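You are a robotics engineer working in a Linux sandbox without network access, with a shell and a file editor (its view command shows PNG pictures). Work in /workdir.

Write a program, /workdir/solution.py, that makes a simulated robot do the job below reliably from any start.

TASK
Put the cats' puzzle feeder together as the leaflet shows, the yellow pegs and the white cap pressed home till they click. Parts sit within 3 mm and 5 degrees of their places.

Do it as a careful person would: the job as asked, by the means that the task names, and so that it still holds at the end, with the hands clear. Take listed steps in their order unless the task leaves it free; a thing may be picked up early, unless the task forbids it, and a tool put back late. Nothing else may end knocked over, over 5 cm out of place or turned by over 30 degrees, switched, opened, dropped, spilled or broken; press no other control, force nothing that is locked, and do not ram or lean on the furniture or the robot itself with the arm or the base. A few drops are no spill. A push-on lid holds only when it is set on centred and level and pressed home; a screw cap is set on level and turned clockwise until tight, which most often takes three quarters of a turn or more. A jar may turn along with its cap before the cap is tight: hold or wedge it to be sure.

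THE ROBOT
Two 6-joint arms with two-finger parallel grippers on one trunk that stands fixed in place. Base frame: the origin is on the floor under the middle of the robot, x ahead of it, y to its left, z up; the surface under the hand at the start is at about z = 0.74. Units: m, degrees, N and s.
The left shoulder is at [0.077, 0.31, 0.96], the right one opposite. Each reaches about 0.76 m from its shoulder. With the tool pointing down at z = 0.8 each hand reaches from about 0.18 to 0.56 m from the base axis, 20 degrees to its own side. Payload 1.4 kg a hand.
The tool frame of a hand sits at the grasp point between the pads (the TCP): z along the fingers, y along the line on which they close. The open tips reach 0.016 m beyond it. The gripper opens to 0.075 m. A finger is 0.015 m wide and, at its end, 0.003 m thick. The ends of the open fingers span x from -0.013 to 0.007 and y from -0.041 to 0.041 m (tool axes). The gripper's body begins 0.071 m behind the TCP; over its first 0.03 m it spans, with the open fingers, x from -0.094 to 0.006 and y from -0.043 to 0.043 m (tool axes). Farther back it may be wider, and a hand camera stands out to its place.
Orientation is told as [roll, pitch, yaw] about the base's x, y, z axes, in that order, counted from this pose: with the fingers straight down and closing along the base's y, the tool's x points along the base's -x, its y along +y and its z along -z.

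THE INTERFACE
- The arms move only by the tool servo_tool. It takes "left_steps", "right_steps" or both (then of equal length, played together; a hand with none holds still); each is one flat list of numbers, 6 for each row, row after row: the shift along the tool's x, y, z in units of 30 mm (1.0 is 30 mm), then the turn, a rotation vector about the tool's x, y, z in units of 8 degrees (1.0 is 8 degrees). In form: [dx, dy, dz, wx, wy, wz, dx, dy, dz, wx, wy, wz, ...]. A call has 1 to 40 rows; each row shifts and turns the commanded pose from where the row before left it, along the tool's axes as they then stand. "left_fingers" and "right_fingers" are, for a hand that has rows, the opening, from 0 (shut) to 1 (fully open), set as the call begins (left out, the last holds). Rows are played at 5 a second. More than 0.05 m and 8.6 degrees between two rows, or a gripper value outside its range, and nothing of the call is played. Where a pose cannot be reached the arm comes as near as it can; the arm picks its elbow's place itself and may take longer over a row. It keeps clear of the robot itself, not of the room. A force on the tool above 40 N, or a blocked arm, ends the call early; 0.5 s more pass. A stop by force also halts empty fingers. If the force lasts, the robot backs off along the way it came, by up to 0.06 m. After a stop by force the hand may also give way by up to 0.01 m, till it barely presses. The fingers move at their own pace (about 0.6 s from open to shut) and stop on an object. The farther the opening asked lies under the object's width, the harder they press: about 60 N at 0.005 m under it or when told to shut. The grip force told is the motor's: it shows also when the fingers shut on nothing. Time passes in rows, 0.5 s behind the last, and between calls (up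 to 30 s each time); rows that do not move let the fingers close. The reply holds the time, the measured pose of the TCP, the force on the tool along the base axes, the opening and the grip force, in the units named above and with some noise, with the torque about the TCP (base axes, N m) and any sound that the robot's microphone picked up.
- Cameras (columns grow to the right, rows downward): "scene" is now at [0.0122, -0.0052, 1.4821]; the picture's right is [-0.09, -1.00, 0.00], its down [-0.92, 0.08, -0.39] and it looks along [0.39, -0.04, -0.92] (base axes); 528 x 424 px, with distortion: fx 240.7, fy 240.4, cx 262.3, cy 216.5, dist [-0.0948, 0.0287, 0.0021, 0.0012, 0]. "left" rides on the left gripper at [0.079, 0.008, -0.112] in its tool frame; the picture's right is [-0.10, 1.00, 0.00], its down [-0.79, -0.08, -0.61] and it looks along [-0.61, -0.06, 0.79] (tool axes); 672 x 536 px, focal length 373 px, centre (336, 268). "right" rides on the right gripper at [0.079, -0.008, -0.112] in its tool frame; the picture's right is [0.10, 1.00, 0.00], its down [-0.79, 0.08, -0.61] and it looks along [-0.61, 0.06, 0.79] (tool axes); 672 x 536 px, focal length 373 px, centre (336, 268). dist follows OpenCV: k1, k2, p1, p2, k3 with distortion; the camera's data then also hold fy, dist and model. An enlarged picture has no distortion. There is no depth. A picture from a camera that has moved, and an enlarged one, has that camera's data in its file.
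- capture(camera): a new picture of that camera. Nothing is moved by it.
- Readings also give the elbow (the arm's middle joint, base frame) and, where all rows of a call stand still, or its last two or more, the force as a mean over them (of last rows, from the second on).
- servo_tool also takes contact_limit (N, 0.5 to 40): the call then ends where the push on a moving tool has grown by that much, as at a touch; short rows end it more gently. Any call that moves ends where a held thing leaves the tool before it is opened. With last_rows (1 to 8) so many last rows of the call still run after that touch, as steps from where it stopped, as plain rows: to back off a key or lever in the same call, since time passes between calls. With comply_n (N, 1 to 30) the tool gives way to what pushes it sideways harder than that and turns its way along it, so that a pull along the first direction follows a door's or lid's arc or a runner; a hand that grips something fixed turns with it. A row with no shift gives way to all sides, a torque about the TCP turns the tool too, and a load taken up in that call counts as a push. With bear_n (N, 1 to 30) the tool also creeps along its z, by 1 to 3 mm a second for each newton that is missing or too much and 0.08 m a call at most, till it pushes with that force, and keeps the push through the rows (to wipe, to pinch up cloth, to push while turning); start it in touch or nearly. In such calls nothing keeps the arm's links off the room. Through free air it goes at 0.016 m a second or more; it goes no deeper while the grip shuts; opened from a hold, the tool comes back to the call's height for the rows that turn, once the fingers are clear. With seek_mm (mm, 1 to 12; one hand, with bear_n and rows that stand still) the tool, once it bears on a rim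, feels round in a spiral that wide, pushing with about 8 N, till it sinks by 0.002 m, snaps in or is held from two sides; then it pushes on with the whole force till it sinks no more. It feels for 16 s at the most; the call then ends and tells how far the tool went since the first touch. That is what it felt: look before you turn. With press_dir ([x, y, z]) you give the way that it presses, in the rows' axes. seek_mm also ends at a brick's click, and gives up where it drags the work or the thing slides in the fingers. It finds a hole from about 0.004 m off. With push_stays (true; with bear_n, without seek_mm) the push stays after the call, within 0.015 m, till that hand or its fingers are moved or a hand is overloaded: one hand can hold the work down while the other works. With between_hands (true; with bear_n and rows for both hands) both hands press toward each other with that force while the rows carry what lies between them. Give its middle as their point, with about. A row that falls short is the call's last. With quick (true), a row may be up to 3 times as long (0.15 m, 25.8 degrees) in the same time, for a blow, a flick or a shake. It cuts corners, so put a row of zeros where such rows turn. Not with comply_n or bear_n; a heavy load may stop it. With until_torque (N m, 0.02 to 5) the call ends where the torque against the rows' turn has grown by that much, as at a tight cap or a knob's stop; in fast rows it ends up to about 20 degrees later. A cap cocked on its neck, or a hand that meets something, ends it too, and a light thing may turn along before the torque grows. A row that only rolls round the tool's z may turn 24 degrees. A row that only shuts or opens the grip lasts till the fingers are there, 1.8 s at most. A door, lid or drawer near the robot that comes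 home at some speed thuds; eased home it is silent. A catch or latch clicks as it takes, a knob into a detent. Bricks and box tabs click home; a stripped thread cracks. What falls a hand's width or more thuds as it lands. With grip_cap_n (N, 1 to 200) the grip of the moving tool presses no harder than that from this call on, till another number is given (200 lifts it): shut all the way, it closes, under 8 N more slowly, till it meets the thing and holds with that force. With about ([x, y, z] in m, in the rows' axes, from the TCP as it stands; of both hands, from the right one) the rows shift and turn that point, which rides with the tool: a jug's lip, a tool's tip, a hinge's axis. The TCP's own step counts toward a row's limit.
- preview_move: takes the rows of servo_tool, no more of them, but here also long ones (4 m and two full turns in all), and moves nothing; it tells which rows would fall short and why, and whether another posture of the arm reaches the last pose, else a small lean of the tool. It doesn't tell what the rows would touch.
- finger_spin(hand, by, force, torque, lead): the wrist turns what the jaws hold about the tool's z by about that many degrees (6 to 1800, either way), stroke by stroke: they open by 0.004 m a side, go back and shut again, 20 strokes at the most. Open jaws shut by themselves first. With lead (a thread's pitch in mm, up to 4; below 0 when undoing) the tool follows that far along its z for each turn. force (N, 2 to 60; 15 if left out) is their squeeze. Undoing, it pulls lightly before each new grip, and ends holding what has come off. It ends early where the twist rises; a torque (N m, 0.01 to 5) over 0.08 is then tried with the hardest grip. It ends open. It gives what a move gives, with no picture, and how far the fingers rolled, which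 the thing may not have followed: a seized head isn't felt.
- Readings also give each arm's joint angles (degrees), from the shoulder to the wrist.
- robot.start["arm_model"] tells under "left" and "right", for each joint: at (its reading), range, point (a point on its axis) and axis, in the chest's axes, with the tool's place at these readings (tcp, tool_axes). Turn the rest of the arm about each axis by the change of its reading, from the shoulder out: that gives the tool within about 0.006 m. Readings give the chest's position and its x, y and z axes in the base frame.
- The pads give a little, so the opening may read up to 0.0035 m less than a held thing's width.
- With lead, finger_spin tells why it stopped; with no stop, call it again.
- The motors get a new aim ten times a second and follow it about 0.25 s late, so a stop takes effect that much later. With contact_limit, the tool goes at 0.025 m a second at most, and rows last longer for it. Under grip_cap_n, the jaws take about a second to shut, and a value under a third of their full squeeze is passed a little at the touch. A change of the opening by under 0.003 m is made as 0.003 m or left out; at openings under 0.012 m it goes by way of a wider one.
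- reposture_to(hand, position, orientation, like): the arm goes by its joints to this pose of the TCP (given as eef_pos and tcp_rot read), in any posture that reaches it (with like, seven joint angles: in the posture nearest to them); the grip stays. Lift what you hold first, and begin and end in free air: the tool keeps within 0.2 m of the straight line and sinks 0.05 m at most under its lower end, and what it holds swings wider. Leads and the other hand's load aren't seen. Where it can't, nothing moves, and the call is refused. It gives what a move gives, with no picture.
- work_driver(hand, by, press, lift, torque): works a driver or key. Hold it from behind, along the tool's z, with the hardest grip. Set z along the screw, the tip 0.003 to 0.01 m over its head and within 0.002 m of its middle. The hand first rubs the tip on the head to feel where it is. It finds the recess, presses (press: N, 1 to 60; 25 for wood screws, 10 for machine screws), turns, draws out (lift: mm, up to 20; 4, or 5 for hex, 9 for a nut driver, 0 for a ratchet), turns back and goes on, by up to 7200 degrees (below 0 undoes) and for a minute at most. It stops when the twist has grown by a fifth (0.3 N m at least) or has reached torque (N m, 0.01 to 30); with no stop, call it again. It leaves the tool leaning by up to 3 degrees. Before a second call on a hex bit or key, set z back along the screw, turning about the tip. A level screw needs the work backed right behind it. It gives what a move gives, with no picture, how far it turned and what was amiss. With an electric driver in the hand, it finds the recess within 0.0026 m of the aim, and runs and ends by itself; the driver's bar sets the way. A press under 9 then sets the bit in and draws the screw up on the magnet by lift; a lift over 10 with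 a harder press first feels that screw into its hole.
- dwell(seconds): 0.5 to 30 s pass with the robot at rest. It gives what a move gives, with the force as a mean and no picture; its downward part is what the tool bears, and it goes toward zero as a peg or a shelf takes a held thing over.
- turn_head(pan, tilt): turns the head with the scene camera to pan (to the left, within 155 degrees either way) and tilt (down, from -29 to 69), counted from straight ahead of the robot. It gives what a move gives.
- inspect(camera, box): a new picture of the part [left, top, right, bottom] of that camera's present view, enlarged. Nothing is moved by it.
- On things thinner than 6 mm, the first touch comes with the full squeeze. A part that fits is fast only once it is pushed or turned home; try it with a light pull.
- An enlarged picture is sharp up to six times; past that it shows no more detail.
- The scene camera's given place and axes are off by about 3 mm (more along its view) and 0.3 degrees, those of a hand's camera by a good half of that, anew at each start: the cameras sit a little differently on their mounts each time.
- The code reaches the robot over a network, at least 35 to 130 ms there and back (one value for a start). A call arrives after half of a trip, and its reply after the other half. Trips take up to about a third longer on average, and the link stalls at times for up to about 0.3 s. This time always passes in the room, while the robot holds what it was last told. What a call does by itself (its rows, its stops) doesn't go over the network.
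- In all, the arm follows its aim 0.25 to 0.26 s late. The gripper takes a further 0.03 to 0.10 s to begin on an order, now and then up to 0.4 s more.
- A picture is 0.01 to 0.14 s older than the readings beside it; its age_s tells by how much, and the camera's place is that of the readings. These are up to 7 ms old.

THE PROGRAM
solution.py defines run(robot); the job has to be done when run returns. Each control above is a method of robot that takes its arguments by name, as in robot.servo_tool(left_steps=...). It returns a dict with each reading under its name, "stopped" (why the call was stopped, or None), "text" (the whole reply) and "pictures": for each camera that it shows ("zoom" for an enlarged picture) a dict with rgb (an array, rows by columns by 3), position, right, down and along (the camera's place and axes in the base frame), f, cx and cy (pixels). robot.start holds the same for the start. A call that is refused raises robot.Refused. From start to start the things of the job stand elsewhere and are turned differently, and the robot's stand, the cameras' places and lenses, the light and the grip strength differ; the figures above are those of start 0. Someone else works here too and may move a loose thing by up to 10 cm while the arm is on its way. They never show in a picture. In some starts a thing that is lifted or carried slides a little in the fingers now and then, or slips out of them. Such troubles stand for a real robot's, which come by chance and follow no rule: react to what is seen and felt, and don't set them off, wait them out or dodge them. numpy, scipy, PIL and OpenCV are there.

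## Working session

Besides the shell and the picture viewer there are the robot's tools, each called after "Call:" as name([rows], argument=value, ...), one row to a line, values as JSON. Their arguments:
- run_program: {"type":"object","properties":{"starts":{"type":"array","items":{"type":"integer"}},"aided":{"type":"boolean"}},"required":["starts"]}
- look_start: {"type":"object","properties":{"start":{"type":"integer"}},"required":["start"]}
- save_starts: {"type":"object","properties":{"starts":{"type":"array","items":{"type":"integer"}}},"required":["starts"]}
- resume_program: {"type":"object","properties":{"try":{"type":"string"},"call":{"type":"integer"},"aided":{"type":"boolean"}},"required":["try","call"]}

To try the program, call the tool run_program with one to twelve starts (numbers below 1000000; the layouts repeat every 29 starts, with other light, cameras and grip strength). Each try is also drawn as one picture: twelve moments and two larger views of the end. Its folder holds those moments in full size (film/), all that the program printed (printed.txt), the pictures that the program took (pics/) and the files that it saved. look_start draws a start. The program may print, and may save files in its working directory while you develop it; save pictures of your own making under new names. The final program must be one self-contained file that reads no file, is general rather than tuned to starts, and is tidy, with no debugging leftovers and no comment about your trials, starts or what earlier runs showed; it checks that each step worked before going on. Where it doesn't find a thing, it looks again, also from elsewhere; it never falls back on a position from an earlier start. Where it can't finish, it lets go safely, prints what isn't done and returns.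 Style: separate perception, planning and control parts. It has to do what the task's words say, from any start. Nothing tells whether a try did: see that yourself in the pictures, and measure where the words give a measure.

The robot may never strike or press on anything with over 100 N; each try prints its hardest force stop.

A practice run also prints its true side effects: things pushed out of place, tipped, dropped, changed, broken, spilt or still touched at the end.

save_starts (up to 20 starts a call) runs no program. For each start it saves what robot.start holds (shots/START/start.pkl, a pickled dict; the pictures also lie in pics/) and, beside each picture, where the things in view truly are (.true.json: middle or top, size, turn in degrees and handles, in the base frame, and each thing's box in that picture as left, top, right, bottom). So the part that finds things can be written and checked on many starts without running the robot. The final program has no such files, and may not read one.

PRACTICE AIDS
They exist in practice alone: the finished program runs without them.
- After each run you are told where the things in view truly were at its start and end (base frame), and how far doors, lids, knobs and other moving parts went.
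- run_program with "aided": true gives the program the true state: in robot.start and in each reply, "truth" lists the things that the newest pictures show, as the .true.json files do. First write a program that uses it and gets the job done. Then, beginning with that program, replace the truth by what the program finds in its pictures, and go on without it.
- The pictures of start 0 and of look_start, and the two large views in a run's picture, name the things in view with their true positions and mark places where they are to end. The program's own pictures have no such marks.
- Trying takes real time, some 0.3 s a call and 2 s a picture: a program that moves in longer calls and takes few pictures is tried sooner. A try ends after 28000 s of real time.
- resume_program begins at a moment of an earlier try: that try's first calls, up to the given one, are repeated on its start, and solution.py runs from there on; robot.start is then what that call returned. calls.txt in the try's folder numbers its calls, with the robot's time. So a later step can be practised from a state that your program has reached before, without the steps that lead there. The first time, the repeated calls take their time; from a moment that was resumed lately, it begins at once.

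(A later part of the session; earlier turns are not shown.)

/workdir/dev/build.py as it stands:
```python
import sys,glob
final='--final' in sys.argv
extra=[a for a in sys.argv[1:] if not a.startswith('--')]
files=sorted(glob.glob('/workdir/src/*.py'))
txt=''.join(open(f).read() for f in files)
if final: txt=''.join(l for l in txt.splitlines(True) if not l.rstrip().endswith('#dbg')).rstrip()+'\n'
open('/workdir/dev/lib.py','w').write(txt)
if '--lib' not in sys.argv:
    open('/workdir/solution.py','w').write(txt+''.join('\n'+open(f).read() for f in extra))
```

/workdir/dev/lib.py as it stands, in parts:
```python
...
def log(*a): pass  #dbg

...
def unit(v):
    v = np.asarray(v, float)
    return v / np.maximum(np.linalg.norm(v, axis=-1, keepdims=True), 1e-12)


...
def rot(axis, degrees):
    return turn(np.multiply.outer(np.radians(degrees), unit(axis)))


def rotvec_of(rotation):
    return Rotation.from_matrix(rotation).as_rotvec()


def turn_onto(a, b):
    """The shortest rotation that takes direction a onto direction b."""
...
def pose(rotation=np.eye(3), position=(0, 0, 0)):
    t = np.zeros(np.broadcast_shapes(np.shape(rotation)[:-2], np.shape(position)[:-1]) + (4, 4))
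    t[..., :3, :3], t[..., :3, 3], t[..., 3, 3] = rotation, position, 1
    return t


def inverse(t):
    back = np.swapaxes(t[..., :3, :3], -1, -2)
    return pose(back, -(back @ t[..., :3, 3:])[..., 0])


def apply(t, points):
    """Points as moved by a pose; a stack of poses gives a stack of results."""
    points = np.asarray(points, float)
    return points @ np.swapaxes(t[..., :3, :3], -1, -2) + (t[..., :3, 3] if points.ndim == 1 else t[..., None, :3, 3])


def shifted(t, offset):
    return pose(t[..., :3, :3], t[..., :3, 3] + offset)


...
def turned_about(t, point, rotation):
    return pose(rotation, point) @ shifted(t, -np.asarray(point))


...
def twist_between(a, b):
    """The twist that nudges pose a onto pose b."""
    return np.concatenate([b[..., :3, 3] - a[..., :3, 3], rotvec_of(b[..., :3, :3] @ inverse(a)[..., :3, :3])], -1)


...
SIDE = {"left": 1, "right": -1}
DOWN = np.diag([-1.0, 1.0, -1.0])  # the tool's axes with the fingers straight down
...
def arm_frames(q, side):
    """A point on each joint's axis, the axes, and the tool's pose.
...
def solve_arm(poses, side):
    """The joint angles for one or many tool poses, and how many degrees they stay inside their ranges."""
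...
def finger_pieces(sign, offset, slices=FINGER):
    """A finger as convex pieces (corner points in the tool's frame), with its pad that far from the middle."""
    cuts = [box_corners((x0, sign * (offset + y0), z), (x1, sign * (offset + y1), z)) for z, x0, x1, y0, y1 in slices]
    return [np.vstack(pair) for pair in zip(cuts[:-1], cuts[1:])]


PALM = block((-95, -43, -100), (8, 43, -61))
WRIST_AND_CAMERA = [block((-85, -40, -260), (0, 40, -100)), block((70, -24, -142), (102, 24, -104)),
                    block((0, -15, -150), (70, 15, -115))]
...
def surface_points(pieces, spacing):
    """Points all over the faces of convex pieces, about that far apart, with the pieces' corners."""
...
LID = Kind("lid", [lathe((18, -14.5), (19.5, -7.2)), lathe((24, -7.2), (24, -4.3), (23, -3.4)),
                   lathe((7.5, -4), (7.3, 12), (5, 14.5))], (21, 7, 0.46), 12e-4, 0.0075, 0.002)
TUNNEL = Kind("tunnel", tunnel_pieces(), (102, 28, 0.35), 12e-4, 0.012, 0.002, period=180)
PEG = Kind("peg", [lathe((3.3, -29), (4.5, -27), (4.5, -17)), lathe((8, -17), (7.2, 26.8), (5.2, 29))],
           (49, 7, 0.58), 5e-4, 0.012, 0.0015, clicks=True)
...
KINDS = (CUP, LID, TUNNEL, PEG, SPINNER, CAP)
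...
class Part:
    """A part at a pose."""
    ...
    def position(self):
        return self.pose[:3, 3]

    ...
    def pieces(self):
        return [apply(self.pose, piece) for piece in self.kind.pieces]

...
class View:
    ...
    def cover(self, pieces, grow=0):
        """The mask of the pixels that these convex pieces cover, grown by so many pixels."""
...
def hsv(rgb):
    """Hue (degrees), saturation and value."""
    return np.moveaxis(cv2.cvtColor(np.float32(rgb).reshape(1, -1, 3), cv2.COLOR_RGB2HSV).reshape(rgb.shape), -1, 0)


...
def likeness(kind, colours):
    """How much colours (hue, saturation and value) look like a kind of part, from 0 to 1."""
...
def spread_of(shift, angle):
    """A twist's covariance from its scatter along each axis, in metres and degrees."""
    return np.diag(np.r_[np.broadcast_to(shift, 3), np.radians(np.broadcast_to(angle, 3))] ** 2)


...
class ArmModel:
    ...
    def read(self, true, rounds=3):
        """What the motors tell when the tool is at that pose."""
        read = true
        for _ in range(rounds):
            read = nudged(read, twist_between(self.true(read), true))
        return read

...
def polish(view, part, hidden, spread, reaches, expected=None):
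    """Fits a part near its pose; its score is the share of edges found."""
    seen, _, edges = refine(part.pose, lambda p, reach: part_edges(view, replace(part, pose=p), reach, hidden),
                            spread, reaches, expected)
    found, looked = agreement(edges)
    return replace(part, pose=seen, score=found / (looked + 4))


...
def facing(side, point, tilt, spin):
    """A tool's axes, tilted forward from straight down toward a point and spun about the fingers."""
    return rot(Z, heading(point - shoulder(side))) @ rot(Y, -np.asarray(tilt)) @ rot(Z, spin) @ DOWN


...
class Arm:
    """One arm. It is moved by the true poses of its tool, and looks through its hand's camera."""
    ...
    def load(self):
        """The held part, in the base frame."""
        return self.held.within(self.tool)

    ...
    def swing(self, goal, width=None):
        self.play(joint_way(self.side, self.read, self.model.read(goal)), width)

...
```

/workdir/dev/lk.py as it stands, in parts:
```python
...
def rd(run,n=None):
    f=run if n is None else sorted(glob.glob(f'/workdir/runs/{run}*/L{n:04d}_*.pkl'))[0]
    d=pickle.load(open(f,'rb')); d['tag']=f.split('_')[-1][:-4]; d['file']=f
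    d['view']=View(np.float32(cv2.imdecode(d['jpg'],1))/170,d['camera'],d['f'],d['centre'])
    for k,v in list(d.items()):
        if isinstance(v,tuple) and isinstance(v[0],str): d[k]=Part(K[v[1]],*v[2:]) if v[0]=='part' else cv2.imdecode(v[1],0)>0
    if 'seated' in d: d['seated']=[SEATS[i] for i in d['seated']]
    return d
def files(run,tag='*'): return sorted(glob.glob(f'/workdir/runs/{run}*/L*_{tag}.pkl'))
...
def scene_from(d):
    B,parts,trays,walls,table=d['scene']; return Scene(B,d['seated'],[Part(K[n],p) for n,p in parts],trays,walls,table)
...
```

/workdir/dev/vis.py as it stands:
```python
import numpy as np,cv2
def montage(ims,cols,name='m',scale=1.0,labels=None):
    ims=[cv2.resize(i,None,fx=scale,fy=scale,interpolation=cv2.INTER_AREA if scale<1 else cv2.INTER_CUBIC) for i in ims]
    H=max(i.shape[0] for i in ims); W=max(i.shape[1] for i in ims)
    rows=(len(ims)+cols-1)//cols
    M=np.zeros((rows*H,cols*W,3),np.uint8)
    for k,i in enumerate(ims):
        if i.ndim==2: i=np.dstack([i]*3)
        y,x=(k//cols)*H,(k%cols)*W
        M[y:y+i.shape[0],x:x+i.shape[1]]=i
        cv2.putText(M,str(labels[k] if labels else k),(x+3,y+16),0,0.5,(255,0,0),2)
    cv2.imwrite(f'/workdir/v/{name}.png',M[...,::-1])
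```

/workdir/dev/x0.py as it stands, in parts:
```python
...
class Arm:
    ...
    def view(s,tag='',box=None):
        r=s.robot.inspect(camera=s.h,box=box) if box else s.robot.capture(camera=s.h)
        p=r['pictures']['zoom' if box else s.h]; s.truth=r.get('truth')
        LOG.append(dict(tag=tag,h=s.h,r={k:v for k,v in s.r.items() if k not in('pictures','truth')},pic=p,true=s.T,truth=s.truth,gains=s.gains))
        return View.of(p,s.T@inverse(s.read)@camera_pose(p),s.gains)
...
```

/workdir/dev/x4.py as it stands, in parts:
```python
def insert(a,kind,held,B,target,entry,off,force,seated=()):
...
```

View /workdir/v/m.png

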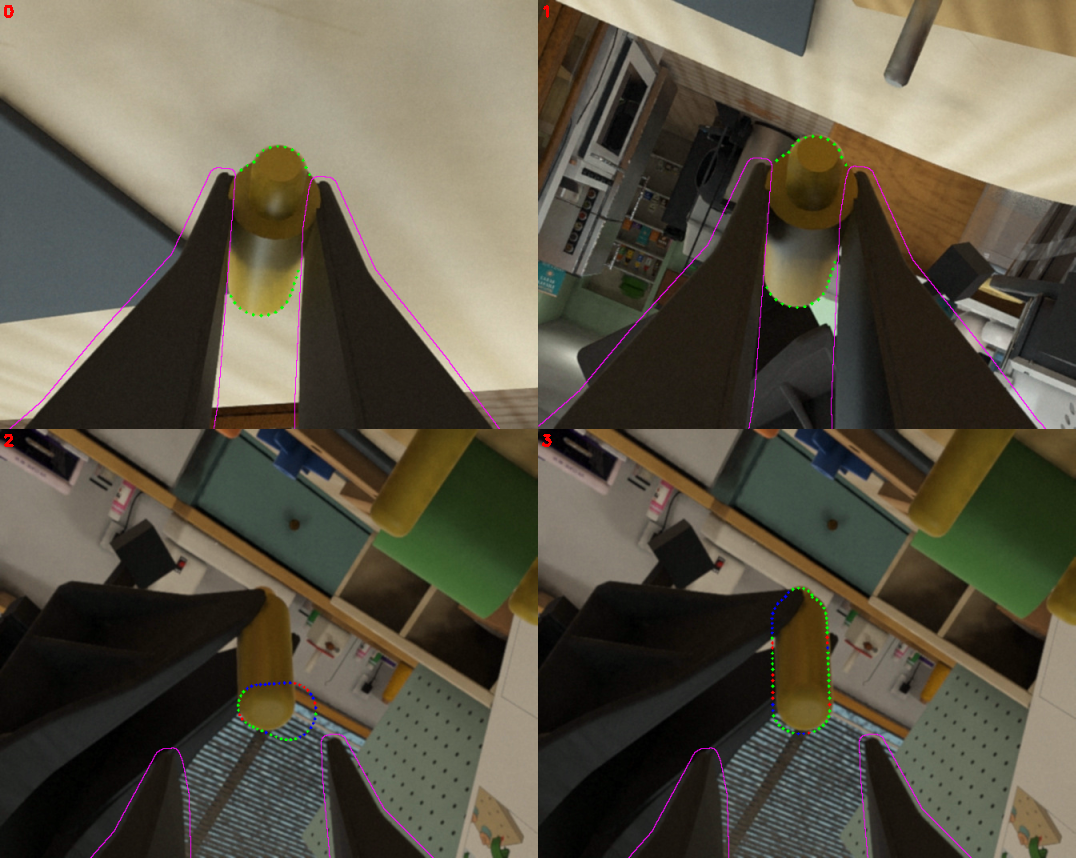

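```bash
cd /workdir && awk '$1>=309 && $1<=334' runs/014_start7/log.txt | cut -c1-150; python3 - <<'E'
import sys; sys.path.insert(0,'dev')
from lk import *
for run in ('014_start7','014_start4','014_start1'):
  H=[]
  for f in files(run,'part')+files(run,'check'):
    d=rd(f)
    p=d['seen']
    if p.kind is not PEG or (p.score<.7 and '0720' not in f): continue
    if '0720' in f: p=d['part']
    m=cv2.erode(np.uint8(d['view'].cover(p.pieces())&~d['hidden']),np.ones((7,7)))>0
    if m.sum()<50: continue
    h=hsv(d['view'].rgb)[:,m]
    H.append(np.r_[np.percentile(h,[15,50],axis=1).T.ravel(),likeness(PEG,h).mean()])
  H=np.array(H); print(run,len(H)); print(np.round(H[np.argsort(H[:,-1])[:4]],2))
E
cat > dev/y2.py <<'E'
def run(robot):
    import re
    rng=np.random.default_rng(1); out=[]
    for side in ('left','right'):
        arm=Arm(robot,side); s=SIDE[side]
        arm.swing(pose(rot(Y,-10)@DOWN,(0.36,0.28*s,0.87)))
        n=0
        while n<(110 if side=='left' else 30):
            p=np.array([0.42,rng.uniform(-.2,.55)*s,rng.uniform(.75,.95)])
            R=facing(side,p*(.6,1,1),rng.uniform(-10,60),rng.uniform(-100,100))
            R=rot(X,rng.uniform(-20,20))@R
            path=shifted(pose(R,p),np.outer(np.arange(36)*.009,-X))
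            q,m=solve_arm(path,side)
            if m[0]<3 or m[14]<3: continue
            n+=1
            poses=np.concatenate([[arm.read],path]); st=inverse(poses[:-1])@poses[1:]
            rows=np.c_[st[:,:3,3]/.03,np.degrees(rotvec_of(st[:,:3,:3]))/8]
            try: r=robot.preview_move(**{side+'_steps':rows.ravel().tolist()})
            except robot.Refused as e: print(e); continue
            out.append((side,path,m,r['text']))
        arm.swing(arm.parking)
    pickle.dump(out,open('body.pkl','wb'))
    for o in out[:3]: print(o[3][:600])
E
python3 dev/build.py dev/y2.py
```

```text
309   held lid [-0.0 -0.2 -1.4 | 0.5 -0.2 -0.9] score 0.84
309 ONWARD Seating -0.06 left r0.54 tilt20 spin0 lean1 m16 [362.5 -144.5 808.8]
311   held lid [-0.1 -0.0 0.7 | -0.5 0.6 0.4] score 0.90
312   board [1.2 0.5 -0.0 | -0.2 -0.0 -0.2] share 0.84
314   held lid [-0.0 0.0 0.5 | 0.0 -1.2 -0.1] score 0.86
315   board [-0.5 -0.7 0.6 | 0.1 0.1 0.3] share 0.88
316     go l [-0.3 -0.1 3.5 | -0.1 -0.1 -0.1] w 13.80
317     go l [1.4 -2.0 2.5 | -0.3 -0.2 -0.0] w 13.80
318   press 4 5 False z 76.09
319   held lid [0.2 0.1 -0.4 | 0.1 0.8 -0.1] score 0.88
320   board [-1.5 -0.8 -0.4 | 0.1 0.1 -0.0] share 0.85
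320 landed lid foot-entry [6.6 -5.1 -1.0] miss [6.0 -4.2 0.0] tilt 1.84
321     go l [-4.1 6.1 -16.8 | 1.8 1.2 -0.1] w 13.80
324   held lid [-0.2 -0.0 0.1 | -0.2 0.3 0.1] score 0.89
325   board [0.8 -0.2 0.7 | 0.0 -0.0 -0.0] share 0.87
327   held lid [0.0 0.0 0.4 | 0.2 -1.3 -0.2] score 0.86
328   board [-0.6 -0.3 0.2 | -0.1 -0.0 0.1] share 0.89
329     go l [-1.7 0.6 0.1 | 0.2 0.1 -0.0] w 13.80
330     go l [0.6 -2.7 5.1 | -0.3 -0.3 -0.1] w 13.80
331   press 4 5 False z 69.51
332   held lid [0.1 -0.0 -0.3 | -0.3 0.9 -0.1] score 0.88
333   board [-0.5 0.2 -0.3 | 0.0 -0.0 -0.1] share 0.91
333 landed lid foot-entry [0.8 -2.1 -7.8] miss [-3.6 5.3 0.0] tilt 0.83
334   press 8 6 False z 69.21
014_start7 24
[[35.38 38.67  0.59  0.8   0.24  0.31  0.2 ]
 [37.96 40.    0.74  0.78  0.34  0.36  0.24]
 [36.82 41.54  0.63  0.77  0.31  0.36  0.31]
 [38.89 41.89  0.72  0.78  0.36  0.38  0.46]]
014_start4 31
[[37.96 38.89  0.75  0.78  0.35  0.38  0.16]
 [38.71 40.    0.72  0.77  0.26  0.31  0.29]
 [40.   40.85  0.74  0.78  0.32  0.34  0.34]
 [40.47 41.54  0.74  0.76  0.36  0.38  0.41]]
014_start1 4
[[40.47 41.25  0.72  0.75  0.35  0.36  0.33]
 [40.47 42.    0.73  0.77  0.35  0.39  0.56]
 [43.45 45.25  0.73  0.75  0.44  0.54  0.92]
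 [44.76 47.65  0.74  0.76  0.5   0.72  0.96]]
```

Call:
run_program(starts=[3], aided=true)

```text
start 3: the program ran to its end; ended at 23 s after 144 calls; force stops 0; side effects: none; picture: runs/018_start3/film.png
truly, at the start (base frame, m): puzzle board middle [0.434, 0.001, 0.773], turned -66.0 degrees; treat cup middle [0.457, 0.268, 0.764], turned -33.0 degrees; cup lid middle [0.349, 0.322, 0.754], turned 110.0 degrees; treat cup middle [0.53, 0.285, 0.764], turned -90.0 degrees; cup lid middle [0.501, 0.362, 0.76], turned 71.0 degrees; treat cup middle [0.613, 0.285, 0.764], turned -90.0 degrees; cup lid middle [0.6, 0.411, 0.759], turned 24.0 degrees; paw tunnel middle [0.614, -0.417, 0.773], turned -82.0 degrees; paddle spinner middle [0.485, -0.405, 0.76], turned -172.0 degrees; puzzle peg middle [0.388, -0.25, 0.747], turned -156.0 degrees; puzzle peg middle [0.5, -0.283, 0.777], turned 0.0 degrees; puzzle peg middle [0.558, -0.392, 0.753], turned 153.0 degrees; puzzle peg middle [0.579, -0.308, 0.753], turned 80.0 degrees; axle cap middle [0.283, -0.367, 0.749], turned 23.0 degrees; cup board middle [0.53, 0.325, 0.743], turned -90.0 degrees; spinner board middle [0.53, -0.335, 0.75], turned -90.0 degrees
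truly, at the end (base frame, m): puzzle board middle [0.434, 0.001, 0.773], turned -66.0 degrees; treat cup middle [0.457, 0.268, 0.764], turned -33.0 degrees; cup lid middle [0.349, 0.322, 0.754], turned 110.0 degrees; treat cup middle [0.53, 0.285, 0.764], turned -90.0 degrees; cup lid middle [0.501, 0.362, 0.76], turned 71.0 degrees; treat cup middle [0.613, 0.285, 0.764], turned -90.0 degrees; cup lid middle [0.6, 0.411, 0.759], turned 24.0 degrees; paw tunnel middle [0.614, -0.417, 0.773], turned -82.0 degrees; paddle spinner middle [0.485, -0.405, 0.76], turned -172.0 degrees; puzzle peg middle [0.388, -0.25, 0.747], turned -156.0 degrees; puzzle peg middle [0.5, -0.283, 0.777], turned 0.0 degrees; puzzle peg middle [0.558, -0.392, 0.753], turned 153.0 degrees; puzzle peg middle [0.579, -0.308, 0.753], turned 80.0 degrees; axle cap middle [0.283, -0.367, 0.749], turned 23.0 degrees
left hand would fall short: row 33, 34, 35, 36 (row 33: the arm would meet the robot's body; short by 0.01 m and 0.0 degrees; no clear posture reaches the last pose from here; it does with the tool turned by [16.0, 25.0, -3.0] degrees about the base axes)
left hand would fall short: row 28, 29, 30, 31, 32, 33, 34, 35, 36 (row 28: the arm would meet the robot's body; short by 0.005 m and 0.0 degrees; another posture of the arm reaches the last pose)
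left hand would fall short: row 25, 26, 27, 28, 29, 30, 31, 32, 33, 34, 35, 36 (row 25: the arm would meet the robot's body; short by 0.011 m and 0.0 degrees; no clear posture reaches the last pose from here)
```

```bash
cd /workdir && cat > dev/body.py <<'E'
from lib import *
import re
out=pickle.load(open('/workdir/runs/018_start3/body.pkl','rb'))
D=[]
for side,path,m,t in out:
    g=re.search(r'\(row (\d+): ([^;]*); short by ([\d.]+)',t)
    if not g: D.append((side,path,36,'ok',0)); continue
    D.append((side,path,int(g[1])-1,g[2],float(g[3])))
print(Counter(d[3] for d in D))
B=[d for d in D if 'body' in d[3] and d[2]>0]
rows=[]
for side,path,k,why,sh in B:
    T=shifted(path[k],sh*X)
    q,m=solve_arm(T,side); J=arm_frames(q,side)[0]
    cam=apply(T,np.vstack(WRIST_AND_CAMERA[1:])); body=apply(T,np.vstack([PALM,WRIST_AND_CAMERA[0]]))
    c=apply(T,(.086,0,-.123))
    rows.append((c[1]*SIDE[side],c[2],c[0],cam[:,0].min(),body[:,0].min(),T[0,3],T[1,3]*SIDE[side],T[2,3],J[4][0],J[4][1]*SIDE[side],J[4][2],J[3][0],J[3][2],q[5],m))
rows=np.array(rows); np.set_printoptions(linewidth=200,suppress=True,precision=3)
print('camy camz camx cammin bodymin | tcp | wrist xyz | j4 x z| spin margin')
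print(rows[np.argsort(rows[:,0])][::2])
E
cd dev && python3 body.py
```

```text
Counter({"the arm would meet the robot's body": 113, 'ok': 23, 'joint 3 at its end (1 is at the shoulder)': 3, 'joint 6 at its end (1 is at the shoulder)': 1})
camy camz camx cammin bodymin | tcp | wrist xyz | j4 x z| spin margin
[[  -0.113    0.948    0.045    0.019    0.076    0.162   -0.182    0.885    0.153   -0.086    1.027    0.142    1.084   67.498   33.566]
 [  -0.088    0.94     0.31     0.225    0.12     0.261   -0.193    0.845    0.193   -0.135    0.992    0.181    1.055   73.863   33.856]
 [  -0.083    0.992    0.088    0.058    0.106    0.191   -0.102    0.885    0.186    0.011    1.015    0.168    1.074 -100.64    17.36 ]
 [  -0.055    0.778    0.14     0.11     0.151    0.253   -0.154    0.769    0.236   -0.013    0.866    0.203    0.9     50.02    29.298]
 [  -0.003    0.969    0.      -0.023    0.029    0.125   -0.083    0.945    0.106    0.077    1.006    0.092    1.03   -83.035   16.017]
 [  -0.001    0.881    0.089    0.069    0.16     0.183   -0.007    0.765    0.214   -0.015    0.934    0.214    1.008   58.179   45.858]
 [   0.022    0.991    0.139    0.11     0.161    0.202    0.056    0.859    0.225    0.126    1.014    0.215    1.087   94.889   23.111]
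 [   0.025    1.008   -0.005   -0.029    0.027    0.115   -0.043    0.948    0.103    0.101    1.043    0.09     1.083   89.526   20.352]
 [   0.03     0.881    0.074    0.052    0.112    0.194    0.011    0.793    0.183    0.045    0.961    0.173    1.032   63.838   39.172]
 [   0.055    0.864    0.192    0.162    0.108    0.237   -0.087    0.846    0.179   -0.005    0.987    0.159    1.035  -13.387   41.311]
 [   0.074    1.012    0.136    0.057   -0.055    0.114   -0.029    0.904    0.03    -0.003    1.052    0.032    1.122   42.723   14.273]
 [   0.082    0.948    0.153    0.122    0.108    0.204   -0.036    0.87     0.178   -0.017    1.039    0.168    1.107   -3.199   40.44 ]
 [   0.092    0.841    0.383    0.292    0.167    0.357   -0.041    0.778    0.248    0.072    0.847    0.206    0.881 -101.673   13.339]
 [   0.096    0.872    0.202    0.173    0.142    0.241   -0.037    0.814    0.208    0.008    0.977    0.189    1.039  -15.929   46.328]
 [   0.112    1.002    0.132    0.1      0.109    0.203    0.157    0.878    0.186    0.235    1.031    0.165    1.101   89.712   20.029]
 [   0.127    1.072    0.097    0.068    0.101    0.142    0.184    0.94     0.165    0.243    1.1      0.161    1.174   87.333   14.947]
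 [   0.147    0.874    0.183    0.149    0.144    0.267    0.178    0.753    0.23     0.275    0.89     0.199    0.958   75.66     8.132]
 [   0.151    0.885    0.215    0.161    0.067    0.233    0.004    0.865    0.152    0.09     0.99     0.128    1.034  -37.443   18.937]
 [   0.161    0.987    0.078    0.044   -0.004    0.203    0.222    0.931    0.103    0.273    1.062    0.061    1.116   79.724   12.766]
 [   0.174    0.796    0.175    0.145    0.142    0.314    0.121    0.775    0.243    0.194    0.913    0.195    0.962   21.945   11.693]
 [   0.177    0.801    0.202    0.172    0.111    0.25     0.034    0.801    0.184    0.13     0.928    0.148    0.97   -21.052   10.262]
 [   0.184    0.932    0.228    0.153    0.038    0.222    0.047    0.871    0.128    0.117    0.997    0.109    1.049  -59.326   15.181]
 [   0.203    0.882    0.204    0.173    0.103    0.252    0.078    0.815    0.18     0.101    0.97     0.159    1.032  -30.91    23.396]
 [   0.214    0.814    0.175    0.142    0.12     0.309    0.147    0.803    0.226    0.206    0.941    0.176    0.988   -7.534    7.248]
 [   0.216    1.055    0.097    0.064    0.077    0.196    0.232    0.943    0.165    0.332    1.08     0.147    1.151   38.119   26.684]
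 [   0.221    0.874    0.171    0.146    0.228    0.257    0.259    0.757    0.289    0.269    0.926    0.285    1.      30.298   29.448]
 [   0.222    0.97     0.116    0.083    0.014    0.245    0.274    0.914    0.124    0.354    1.007    0.087    1.062  -44.38     4.163]
 [   0.224    0.846    0.175    0.142    0.107    0.248    0.116    0.771    0.192    0.12     0.934    0.172    1.     -18.317   20.682]
 [   0.239    0.862    0.176    0.149    0.145    0.321    0.222    0.828    0.244    0.232    0.981    0.198    1.037   10.368   14.699]
 [   0.251    0.852    0.184    0.155    0.198    0.3      0.255    0.757    0.283    0.325    0.913    0.259    0.983   22.932   22.476]
 [   0.258    0.851    0.176    0.143    0.149    0.29     0.164    0.825    0.245    0.246    0.97     0.198    1.026   -5.257   12.686]
 [   0.262    0.905    0.265    0.206    0.114    0.264    0.135    0.824    0.194    0.169    0.978    0.167    1.041  -67.563   15.553]
 [   0.263    0.911    0.108    0.079    0.098    0.242    0.208    0.871    0.192    0.285    1.016    0.147    1.075   -7.006   11.106]
 [   0.274    0.963    0.257    0.217    0.153    0.257    0.34     0.829    0.217    0.403    0.984    0.213    1.058   72.435   24.283]
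 [   0.284    0.953    0.182    0.152    0.09     0.232    0.192    0.846    0.164    0.157    1.       0.151    1.071  -37.908   20.731]
 [   0.289    0.979    0.17     0.139    0.121    0.215    0.365    0.858    0.189    0.418    1.019    0.183    1.093   35.441   26.167]
 [   0.294    0.864    0.198    0.168    0.098    0.25     0.158    0.827    0.176    0.213    0.973    0.136    1.027  -41.737    3.431]
 [   0.294    0.84     0.186    0.151    0.111    0.294    0.395    0.814    0.213    0.355    0.96     0.164    1.013  -25.666    4.41 ]
 [   0.308    1.       0.134    0.109    0.081    0.128    0.418    0.899    0.129    0.425    1.071    0.122    1.144   31.167   30.058]
 [   0.31     0.997    0.221    0.157    0.031    0.267    0.397    0.884    0.136    0.417    0.994    0.114    1.057   74.123    9.295]
 [   0.318    1.039    0.171    0.138    0.09     0.162    0.222    0.924    0.143    0.195    1.093    0.138    1.166  -49.602   21.348]
 [   0.32     0.958    0.127    0.092    0.061    0.247    0.24     0.918    0.165    0.25     1.069    0.121    1.125  -19.698   19.97 ]
 [   0.329    0.854    0.184    0.151    0.132    0.314    0.389    0.809    0.236    0.395    0.963    0.196    1.021   10.825   14.4  ]
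 [   0.344    1.007    0.164    0.134    0.106    0.205    0.405    0.876    0.172    0.48     1.027    0.174    1.101   24.654   36.816]
 [   0.361    0.879    0.117    0.093    0.116    0.256    0.369    0.822    0.203    0.344    0.984    0.164    1.046  -19.2      8.867]
 [   0.368    1.001    0.199    0.17     0.127    0.194    0.246    0.914    0.178    0.262    1.084    0.166    1.157   78.138   24.284]
 [   0.37     0.897    0.125    0.093    0.126    0.225    0.35     0.788    0.21     0.271    0.94     0.192    1.012  -32.767    9.24 ]
 [   0.391    1.037    0.041    0.015    0.062    0.163    0.393    0.95     0.144    0.343    1.113    0.116    1.18   -42.935   24.575]
 [   0.397    0.971    0.088    0.058    0.064    0.134    0.446    0.837    0.129    0.527    0.988    0.133    1.061    4.387   36.821]
 [   0.417    0.952    0.152    0.118    0.123    0.238    0.401    0.83     0.208    0.292    0.96     0.183    1.03    61.9      8.98 ]
 [   0.419    0.972    0.094    0.06     0.016    0.204    0.345    0.902    0.118    0.306    1.046    0.073    1.104   64.862   13.587]
 [   0.428    0.881    0.13     0.104    0.174    0.203    0.366    0.766    0.242    0.368    0.933    0.245    1.007   51.759   22.956]
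 [   0.441    0.926    0.182    0.151    0.154    0.235    0.382    0.799    0.223    0.314    0.956    0.209    1.029   74.344   14.256]
 [   0.451    0.9      0.136    0.102    0.112    0.234    0.411    0.793    0.201    0.34     0.947    0.172    1.014  -67.803    5.795]
 [   0.462    0.971    0.123    0.097    0.172    0.186    0.442    0.837    0.249    0.414    0.994    0.254    1.068  -51.043   34.87 ]
 [   0.524    0.906    0.086    0.054    0.071    0.208    0.51     0.82     0.165    0.43     0.966    0.14     1.028  -84.217    9.543]
 [   0.566    0.883    0.072    0.04     0.066    0.179    0.531    0.784    0.154    0.475    0.945    0.143    1.015  -98.632   18.261]]
```

```bash
cd /workdir && cat >> dev/body.py <<'E'
from scipy.optimize import differential_evolution
P=surface_points([PALM]+WRIST_AND_CAMERA,0.03)
bT=[];fT=[]
for side,path,k,why,sh in D:
    flip=np.array([1,SIDE[side],1])
    if 'body' in why and k>0: bT.append(apply(shifted(path[k],sh*X),P)*flip)
    for j in range(k-2,max(k-14,-1),-3): fT.append(apply(path[j],P)*flip)
bT=np.array(bT); fT=np.array(fT); print(bT.shape,fT.shape)
def clear(p,v):
    xa,ya,za,xb,rb,zb,xc,rc=v
    def sd(*d): d=np.stack(d,-1); return np.linalg.norm(np.maximum(d,0),axis=-1)+np.minimum(d.max(-1),0)
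    A=sd(p[...,0]-xa,np.abs(p[...,1])-ya,p[...,2]-za)
    Bc=sd(np.hypot(p[...,0]-xb,np.abs(p[...,1])-.3)-rb,p[...,2]-zb)
    C=np.hypot(p[...,0]-xc,p[...,1])-rc
    return np.stack([A.min(-1),Bc.min(-1),C.min(-1)],-1)
def cost(v): return np.mean(np.minimum(np.abs(clear(bT,v).min(-1)),.03))+np.mean(np.minimum(np.maximum(-clear(fT,v).min(-1),0),.03))*3
r=differential_evolution(cost,[(0,.2),(.2,.7),(.7,1),(0,.1),(.02,.12),(.85,1.2),(-.1,.05),(0,.1)],seed=1,maxiter=60,popsize=10,tol=1e-3)
print(r.x,r.fun); c=clear(bT,r.x); print(np.sort(c.min(-1)*1000).round()); print(Counter(c.argmin(-1))); print(np.sort(clear(fT,r.x).min(-1))[:10])
for k in np.argsort(-c.min(-1))[:12]: print((c[k]*1000).round(),rows[k])
E
cd dev && time python3 body.py | tail -28
```

```text
 [   0.397    0.971    0.088    0.058    0.064    0.134    0.446    0.837    0.129    0.527    0.988    0.133    1.061    4.387   36.821]
 [   0.417    0.952    0.152    0.118    0.123    0.238    0.401    0.83     0.208    0.292    0.96     0.183    1.03    61.9      8.98 ]
 [   0.419    0.972    0.094    0.06     0.016    0.204    0.345    0.902    0.118    0.306    1.046    0.073    1.104   64.862   13.587]
 [   0.428    0.881    0.13     0.104    0.174    0.203    0.366    0.766    0.242    0.368    0.933    0.245    1.007   51.759   22.956]
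 [   0.441    0.926    0.182    0.151    0.154    0.235    0.382    0.799    0.223    0.314    0.956    0.209    1.029   74.344   14.256]
 [   0.451    0.9      0.136    0.102    0.112    0.234    0.411    0.793    0.201    0.34     0.947    0.172    1.014  -67.803    5.795]
 [   0.462    0.971    0.123    0.097    0.172    0.186    0.442    0.837    0.249    0.414    0.994    0.254    1.068  -51.043   34.87 ]
 [   0.524    0.906    0.086    0.054    0.071    0.208    0.51     0.82     0.165    0.43     0.966    0.14     1.028  -84.217    9.543]
 [   0.566    0.883    0.072    0.04     0.066    0.179    0.531    0.784    0.154    0.475    0.945    0.143    1.015  -98.632   18.261]]
(113, 106, 3) (559, 106, 3)
[ 0.155  0.459  0.868  0.     0.1    1.003 -0.018  0.006] 0.015579810678835153
[-45. -17. -16. -15. -14. -14. -13. -13. -13. -10.  -9.  -9.  -9.  -9.  -8.  -8.  -8.  -8.  -7.  -7.  -7.  -6.  -5.  -5.  -4.  -4.  -4.  -3.  -3.  -3.  -3.  -3.  -3.  -2.  -2.  -1.  -1.  -0.  -0.
  -0.  -0.  -0.   0.   0.   1.   1.   2.   3.   3.   4.   4.   5.   5.   5.   5.   6.   6.   6.   7.   7.   9.   9.  11.  11.  12.  12.  12.  13.  18.  18.  19.  19.  19.  20.  20.  21.  21.  21.
  21.  21.  22.  22.  23.  23.  23.  24.  24.  24.  25.  27.  27.  27.  27.  27.  27.  29.  30.  31.  31.  31.  33.  36.  37.  37.  40.  41.  42.  44.  44.  46.  47.  50.  55.]
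Counter({np.int64(0): 79, np.int64(1): 30, np.int64(2): 4})
[-0.031 -0.017 -0.015 -0.015 -0.015 -0.013 -0.013 -0.013 -0.013 -0.011]
[ 55.  61. 158.] [ 0.112  1.002  0.132  0.1    0.109  0.203  0.157  0.878  0.186  0.235  1.031  0.165  1.101 89.712 20.029]
[ 50. 139. 127.] [ 0.082  0.948  0.153  0.122  0.108  0.204 -0.036  0.87   0.178 -0.017  1.039  0.168  1.107 -3.199 40.44 ]
[ 96.  47. 233.] [ 0.368  1.001  0.199  0.17   0.127  0.194  0.246  0.914  0.178  0.262  1.084  0.166  1.157 78.138 24.284]
[ 46.  84. 231.] [  0.321   0.976   0.236   0.208   0.166   0.211   0.242   0.85    0.227   0.19    1.014   0.235   1.087 -62.762  33.633]
[ 44.  99. 112.] [-0.095  0.966  0.096  0.067  0.128  0.192 -0.056  0.857  0.201 -0.032  1.028  0.199  1.101 94.782 23.218]
[ 44. 144. 126.] [ 0.022  0.991  0.139  0.11   0.161  0.202  0.056  0.859  0.225  0.126  1.014  0.215  1.087 94.889 23.111]
[ 57.  42. 359.] [ 0.344  1.007  0.164  0.134  0.106  0.205  0.405  0.876  0.172  0.48   1.027  0.174  1.101 24.654 36.816]
[ 41. 105.  95.] [  -0.083    0.992    0.088    0.058    0.106    0.191   -0.102    0.885    0.186    0.011    1.015    0.168    1.074 -100.64    17.36 ]
[ 40.  41. 315.] [ 0.289  0.979  0.17   0.139  0.121  0.215  0.365  0.858  0.189  0.418  1.019  0.183  1.093 35.441 26.167]
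[37. 60. 89.] [-0.113  0.948  0.045  0.019  0.076  0.162 -0.182  0.885  0.153 -0.086  1.027  0.142  1.084 67.498 33.566]
[119.  37. 145.] [ 0.127  1.072  0.097  0.068  0.101  0.142  0.184  0.94   0.165  0.243  1.1    0.161  1.174 87.333 14.947]
[ 36. 107.  95.] [ -0.002   0.971   0.257   0.177   0.073   0.219  -0.097   0.861   0.149  -0.073   1.017   0.143   1.086 -63.835  33.458]
real	1m3.180s
user	0m57.173s
sys	0m9.249s
```

```bash
cd /workdir/dev && python3 - <<'E'
s=open('body.py').read()
s=s.replace("P=surface_points([PALM]+WRIST_AND_CAMERA,0.03)","P=np.vstack([surface_points([PALM]+WRIST_AND_CAMERA,0.03)]+finger_pieces(1,.0375)+finger_pieces(-1,.0375))")
s=s.replace("print(rows[np.argsort(rows[:,0])][::2])","").replace("maxiter=60","maxiter=50")
open('body.py','w').write(s)
E
time python3 body.py | tail -19
```

```text
(113, 298, 3) (559, 298, 3)
[0.166 0.448 0.854 0.    0.1   1.003 0.022 0.003] 0.0071921586345272195
[-56. -25. -23. -21. -16. -15. -15. -15. -14. -11. -11. -10.  -9.  -9.  -9.  -9.  -8.  -8.  -7.  -7.  -6.  -6.  -6.  -6.  -5.  -4.  -4.  -3.  -3.  -3.  -3.  -3.  -3.  -3.  -3.  -2.  -2.  -2.  -1.
  -1.  -0.  -0.  -0.  -0.  -0.   0.   0.   0.   0.   0.   0.   0.   1.   1.   1.   1.   1.   1.   1.   1.   1.   2.   2.   2.   2.   3.   3.   3.   3.   3.   3.   3.   3.   3.   3.   3.   4.   4.
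   4.   4.   4.   4.   4.   4.   4.   4.   4.   4.   5.   5.   5.   5.   6.   6.   6.   6.   6.   7.   7.   8.   8.   8.   9.   9.  10.  11.  11.  12.  12.  18.  22.  26.  31.]
Counter({np.int64(0): 85, np.int64(1): 24, np.int64(2): 4})
[-0.042 -0.015 -0.014 -0.011 -0.011 -0.01  -0.009 -0.008 -0.007 -0.007]
[ 40.  31. 202.] [ 0.368  1.001  0.199  0.17   0.127  0.194  0.246  0.914  0.178  0.262  1.084  0.166  1.157 78.138 24.284]
[ 56.  26. 200.] [ 0.216  1.055  0.097  0.064  0.077  0.196  0.232  0.943  0.165  0.332  1.08   0.147  1.151 38.119 26.684]
[ 32.  22. 261.] [ 0.262  1.042  0.131  0.102  0.125  0.176  0.312  0.907  0.185  0.386  1.063  0.19   1.136 29.549 22.653]
[ 68.  18. 127.] [ 0.127  1.072  0.097  0.068  0.101  0.142  0.184  0.94   0.165  0.243  1.1    0.161  1.174 87.333 14.947]
[ 12. 182. 130.] [ 0.109  0.928  0.331  0.251  0.158  0.264  0.031  0.819  0.222  0.05   0.985  0.212  1.057 88.309 29.691]
[ 51.  12. 154.] [  0.318   1.039   0.171   0.138   0.09    0.162   0.222   0.924   0.143   0.195   1.093   0.138   1.166 -49.602  21.348]
[ 29.  11. 297.] [ 0.308  1.     0.134  0.109  0.081  0.128  0.418  0.899  0.129  0.425  1.071  0.122  1.144 31.167 30.058]
[ 46.  11. 141.] [ 0.161  0.987  0.078  0.044 -0.004  0.203  0.222  0.931  0.103  0.273  1.062  0.061  1.116 79.724 12.766]
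[ 10.  66. 414.] [  0.566   0.883   0.072   0.04    0.066   0.179   0.531   0.784   0.154   0.475   0.945   0.143   1.015 -98.632  18.261]
[  9.  52. 102.] [  0.223   0.925   0.194   0.153   0.072   0.222   0.089   0.862   0.151   0.128   1.014   0.131   1.074 -36.803  20.59 ]
[ 9. 46. 58.] [ 0.149  0.935  0.207  0.134  0.018  0.213  0.009  0.88   0.111  0.076  1.002  0.099  1.053 50.653 22.373]
[  8.  87. 125.] [-0.088  0.94   0.31   0.225  0.12   0.261 -0.193  0.845  0.193 -0.135  0.992  0.181  1.055 73.863 33.856]
real	2m35.889s
user	2m22.525s
sys	0m17.630s
```

```bash
cd /workdir
cat > dev/s1.py <<'E'
from lk import *
PL={k:[np.unique(ConvexHull(p).equations.round(7),axis=0) for p in k.pieces] for k in KINDS}
def shading(view,part,hidden):
    mask=cv2.erode(np.uint8(view.cover(part.pieces())&~hidden),np.ones((5,5)))
    pixels=np.argwhere(mask)[:,::-1]; pixels=pixels[::len(pixels)//400+1]
    if len(pixels)<20: return 0
    eye=apply(inverse(part.pose),view.eye)
    rays=np.c_[(pixels-view.centre)/view.f,np.ones(len(pixels))]@view.camera[:3,:3].T@part.pose[:3,:3]
    near=np.full(len(rays),np.inf); up=np.zeros(len(rays))
    for pl in PL[part.kind]:
        sl=rays@pl[:,:3].T; t=-(pl[:,:3]@eye+pl[:,3])/sl
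        en=np.where(sl<0,t,-np.inf); k=en.argmax(1); e=en.max(1)
        hit=(e<np.where(sl>0,t,np.inf).min(1))&(e<near)
        near[hit]=e[hit]; up[hit]=(pl[k,:3]@part.pose[2,:3])[hit]
    b=np.log(view.rgb[pixels[:,1],pixels[:,0]].max(1)+.02)
    (a,s),(_,c)=np.cov(up*.4,b)
    return s/np.sqrt((a+.002)*(c+.002))
def mirror(view,part):
    s=unit(part.position-view.eye); z=part.pose[:3,2]; z2=z-2*(z@s)*s
    return Part(part.kind,turned_about(part.pose,part.position,turn_onto(z,z2)))
if __name__=='__main__':
  for run in ('014_start3','014_start1','014_start4','014_start7'):
    for f in files(run,'part'):
        d=rd(f); p=d['seen']
        if p.kind not in (LID,TUNNEL): continue
        s=f"{run} {f[-13:-9]} {p.kind.name} tilt {p.tilt:.0f} score {p.score:.2f} shade {shading(d['view'],p,d['hidden']):.2f}"
        if p.kind is LID:
            m=polish(d['view'],mirror(d['view'],p),d['hidden'],spread_of(.008,6),(.006,.004,.003,.002,.001)); s+=f" | mirror tilt {m.tilt:.0f} score {m.score:.2f} shade {shading(d['view'],m,d['hidden']):.2f}"
        print(s)
    for f in (files(run,'survey')[0],files(run,'survey')[-1] if run!='014_start1' else rd(run,381)['file']):
        d=rd(f); v=d['view']; h=v.cover([])
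        for p in scene_from(d).loose:
            if p.kind is LID:
                m=polish(v,mirror(v,p),h,spread_of(.004,6),(.004,.003,.002,.001))
                print(' survey',p.position.round(3),f"tilt {p.tilt:.0f} shade {shading(v,p,h):.2f} | mirror tilt {m.tilt:.0f} score {m.score:.2f} shade {shading(v,m,h):.2f}")
            if p.kind is TUNNEL: print(' survey tunnel',f"tilt {p.tilt:.0f} shade {shading(v,p,h):.2f}")
E
python3 dev/build.py --lib; cd dev; python3 s1.py
```

```text
014_start3 0174 lid tilt 1 score 0.95 shade 0.69 | mirror tilt 87 score 0.72 shade -0.07
014_start3 0211 lid tilt 17 score 0.96 shade 0.65 | mirror tilt 93 score 0.65 shade -0.04
014_start3 0249 lid tilt 117 score 0.94 shade 0.14 | mirror tilt 1 score 0.95 shade 0.62
014_start3 0253 lid tilt 111 score 0.96 shade 0.18 | mirror tilt 1 score 0.95 shade 0.62
014_start3 0270 lid tilt 88 score 0.41 shade 0.27 | mirror tilt 18 score 0.55 shade 0.52
014_start3 0284 lid tilt 130 score 0.96 shade 0.02 | mirror tilt 1 score 0.95 shade 0.47
014_start3 0288 lid tilt 137 score 0.97 shade 0.01 | mirror tilt 1 score 0.96 shade 0.35
014_start3 0292 lid tilt 126 score 0.97 shade 0.03 | mirror tilt 1 score 0.96 shade 0.54
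014_start3 0308 lid tilt 130 score 0.96 shade 0.00 | mirror tilt 2 score 0.96 shade 0.50
014_start3 0312 lid tilt 134 score 0.85 shade -0.01 | mirror tilt 0 score 0.95 shade 0.30
014_start3 0316 lid tilt 133 score 0.97 shade -0.01 | mirror tilt 1 score 0.96 shade 0.39
014_start3 0330 lid tilt 74 score 0.42 shade -0.04 | mirror tilt 145 score 0.29 shade -0.11
 survey [0.35  0.322 0.755] tilt 1 shade 0.60 | mirror tilt 116 score 0.85 shade 0.15
 survey [0.497 0.357 0.767] tilt 103 shade 0.20 | mirror tilt 2 score 0.76 shade 0.67
 survey [0.602 0.41  0.759] tilt 17 shade 0.75 | mirror tilt 80 score 0.75 shade -0.01
 survey tunnel tilt 12 shade 0.48
 survey tunnel tilt 12 shade 0.43
014_start1 0173 lid tilt 1 score 0.97 shade 0.62 | mirror tilt 100 score 0.87 shade 0.01
014_start1 0210 lid tilt 16 score 0.97 shade 0.52 | mirror tilt 121 score 0.91 shade 0.06
014_start1 0247 lid tilt 1 score 0.95 shade 0.59 | mirror tilt 84 score 0.69 shade -0.13
014_start1 0285 tunnel tilt 23 score 0.91 shade -0.09
014_start1 0384 lid tilt 136 score 0.94 shade 0.28 | mirror tilt 122 score 0.79 shade -0.14
014_start1 0398 lid tilt 71 score 0.82 shade 0.05 | mirror tilt 76 score 0.58 shade 0.23
014_start1 0441 lid tilt 1 score 0.97 shade 0.69 | mirror tilt 110 score 0.94 shade 0.08
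014_start1 0507 tunnel tilt 30 score 0.46 shade -0.24
014_start1 0521 tunnel tilt 25 score 0.52 shade -0.59
014_start1 0524 tunnel tilt 25 score 0.00 shade 0.28
014_start1 0538 tunnel tilt 27 score 0.53 shade -0.52
014_start1 0541 tunnel tilt 23 score 0.32 shade -0.62
014_start1 0555 tunnel tilt 27 score 0.53 shade -0.51
014_start1 0559 tunnel tilt 20 score 0.57 shade 0.12
014_start1 0563 tunnel tilt 16 score 0.73 shade -0.43
014_start1 0577 tunnel tilt 26 score 0.52 shade -0.57
014_start1 0581 tunnel tilt 20 score 0.58 shade 0.21
014_start1 0585 tunnel tilt 17 score 0.72 shade -0.41
014_start1 0599 tunnel tilt 26 score 0.51 shade -0.56
014_start1 0603 tunnel tilt 19 score 0.56 shade -0.05
014_start1 0607 tunnel tilt 10 score 0.72 shade -0.39
014_start1 0621 tunnel tilt 26 score 0.52 shade -0.50
014_start1 0625 tunnel tilt 12 score 0.61 shade 0.29
014_start1 0629 tunnel tilt 25 score 0.74 shade -0.34
 survey [0.398 0.382 0.759] tilt 17 shade 0.54 | mirror tilt 122 score 0.91 shade 0.02
 survey [0.486 0.516 0.755] tilt 2 shade 0.67 | mirror tilt 96 score 0.77 shade 0.13
 survey [0.59  0.512 0.754] tilt 1 shade 0.63 | mirror tilt 87 score 0.82 shade 0.01
 survey tunnel tilt 23 shade 0.29
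 survey [ 0.462 -0.031  0.779] tilt 139 shade 0.39 | mirror tilt 94 score 0.69 shade -0.03
 survey tunnel tilt 22 shade -0.34
014_start4 0189 lid tilt 12 score 0.97 shade 0.55 | mirror tilt 115 score 0.91 shade 0.03
014_start4 0226 lid tilt 20 score 0.97 shade 0.60 | mirror tilt 114 score 0.87 shade 0.11
014_start4 0263 lid tilt 2 score 0.95 shade 0.64 | mirror tilt 80 score 0.64 shade -0.15
014_start4 0300 tunnel tilt 90 score 0.97 shade 0.58
014_start4 0315 tunnel tilt 50 score 0.88 shade 0.31
 survey [0.399 0.382 0.759] tilt 22 shade 0.53 | mirror tilt 124 score 0.90 shade 0.01
 survey [0.632 0.438 0.761] tilt 2 shade 0.55 | mirror tilt 92 score 0.88 shade 0.06
 survey [0.531 0.464 0.758] tilt 15 shade 0.72 | mirror tilt 83 score 0.78 shade 0.04
 survey tunnel tilt 90 shade 0.48
014_start7 0302 lid tilt 1 score 0.97 shade 0.61 | mirror tilt 103 score 0.92 shade 0.14
014_start7 0352 lid tilt 2 score 0.97 shade 0.70 | mirror tilt 117 score 0.93 shade 0.10
014_start7 0390 lid tilt 1 score 0.97 shade 0.56 | mirror tilt 104 score 0.91 shade 0.07
014_start7 0405 lid tilt 2 score 0.97 shade 0.58 | mirror tilt 105 score 0.92 shade 0.10
014_start7 0444 tunnel tilt 1 score 0.90 shade 0.06
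 survey [0.58  0.4   0.754] tilt 1 shade 0.67 | mirror tilt 95 score 0.81 shade 0.11
 survey [0.306 0.383 0.755] tilt 1 shade 0.67 | mirror tilt 115 score 0.83 shade 0.15
 survey [0.501 0.423 0.755] tilt 1 shade 0.67 | mirror tilt 100 score 0.84 shade 0.16
 survey tunnel tilt 1 shade 0.53
```

```bash
cd /workdir && cat > dev/y1.py <<'E'
def run(robot):
    r=robot.dwell(seconds=0.5)
    side='left' if r['left_grip_width']<0.025 and r['left_eef_pos'][2]<.86 else 'right'
    def rd(r):
        roll,pitch,yaw=r[side+'_tcp_rot']; return pose(rot(Z, yaw) @ rot(Y, pitch) @ rot(X, roll) @ DOWN, r[side + "_eef_pos"])
    T=rd(r); print(side,T[:3,3],r[side+'_tcp_rot'],r[side+'_force'])
    def pr(tag,r):
        t=twist_between(T,rd(r))
        print(tag,'t',r['time'],(t[:3]*1000).round(1),np.degrees(t[3:]).round(1),r[side+'_force'],r[side+'_grip_width'],[l[:200] for l in r['text'].split('\n') if not l.startswith(('left','right','chest','head','time'))])
    def ease(): pr('ease',robot.servo_tool(**{side+'_steps':[*(-T[2,:3]*.12),0,0,0]*3},contact_limit=.5))
    ease()
    r=robot.servo_tool(**{side+'_steps':[0]*6*5},bear_n=8,press_dir=(-T[2,:3]).tolist()); pr('bear',r)
    ease()
    r=robot.servo_tool(**{side+'_steps':[0]*6*20},bear_n=30,press_dir=(-T[2,:3]).tolist()); pr('bear',r)
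    ease()
    pr('open',robot.servo_tool(**{side+'_steps':[0]*6*2,side+'_fingers':.4}))
    for i in range(4):
        r=robot.servo_tool(**{side+'_steps':[*(T[2,:3]/3),0,0,0]}); pr('step',r)
E
python3 dev/build.py dev/y1.py
```

```text
(no output)
```

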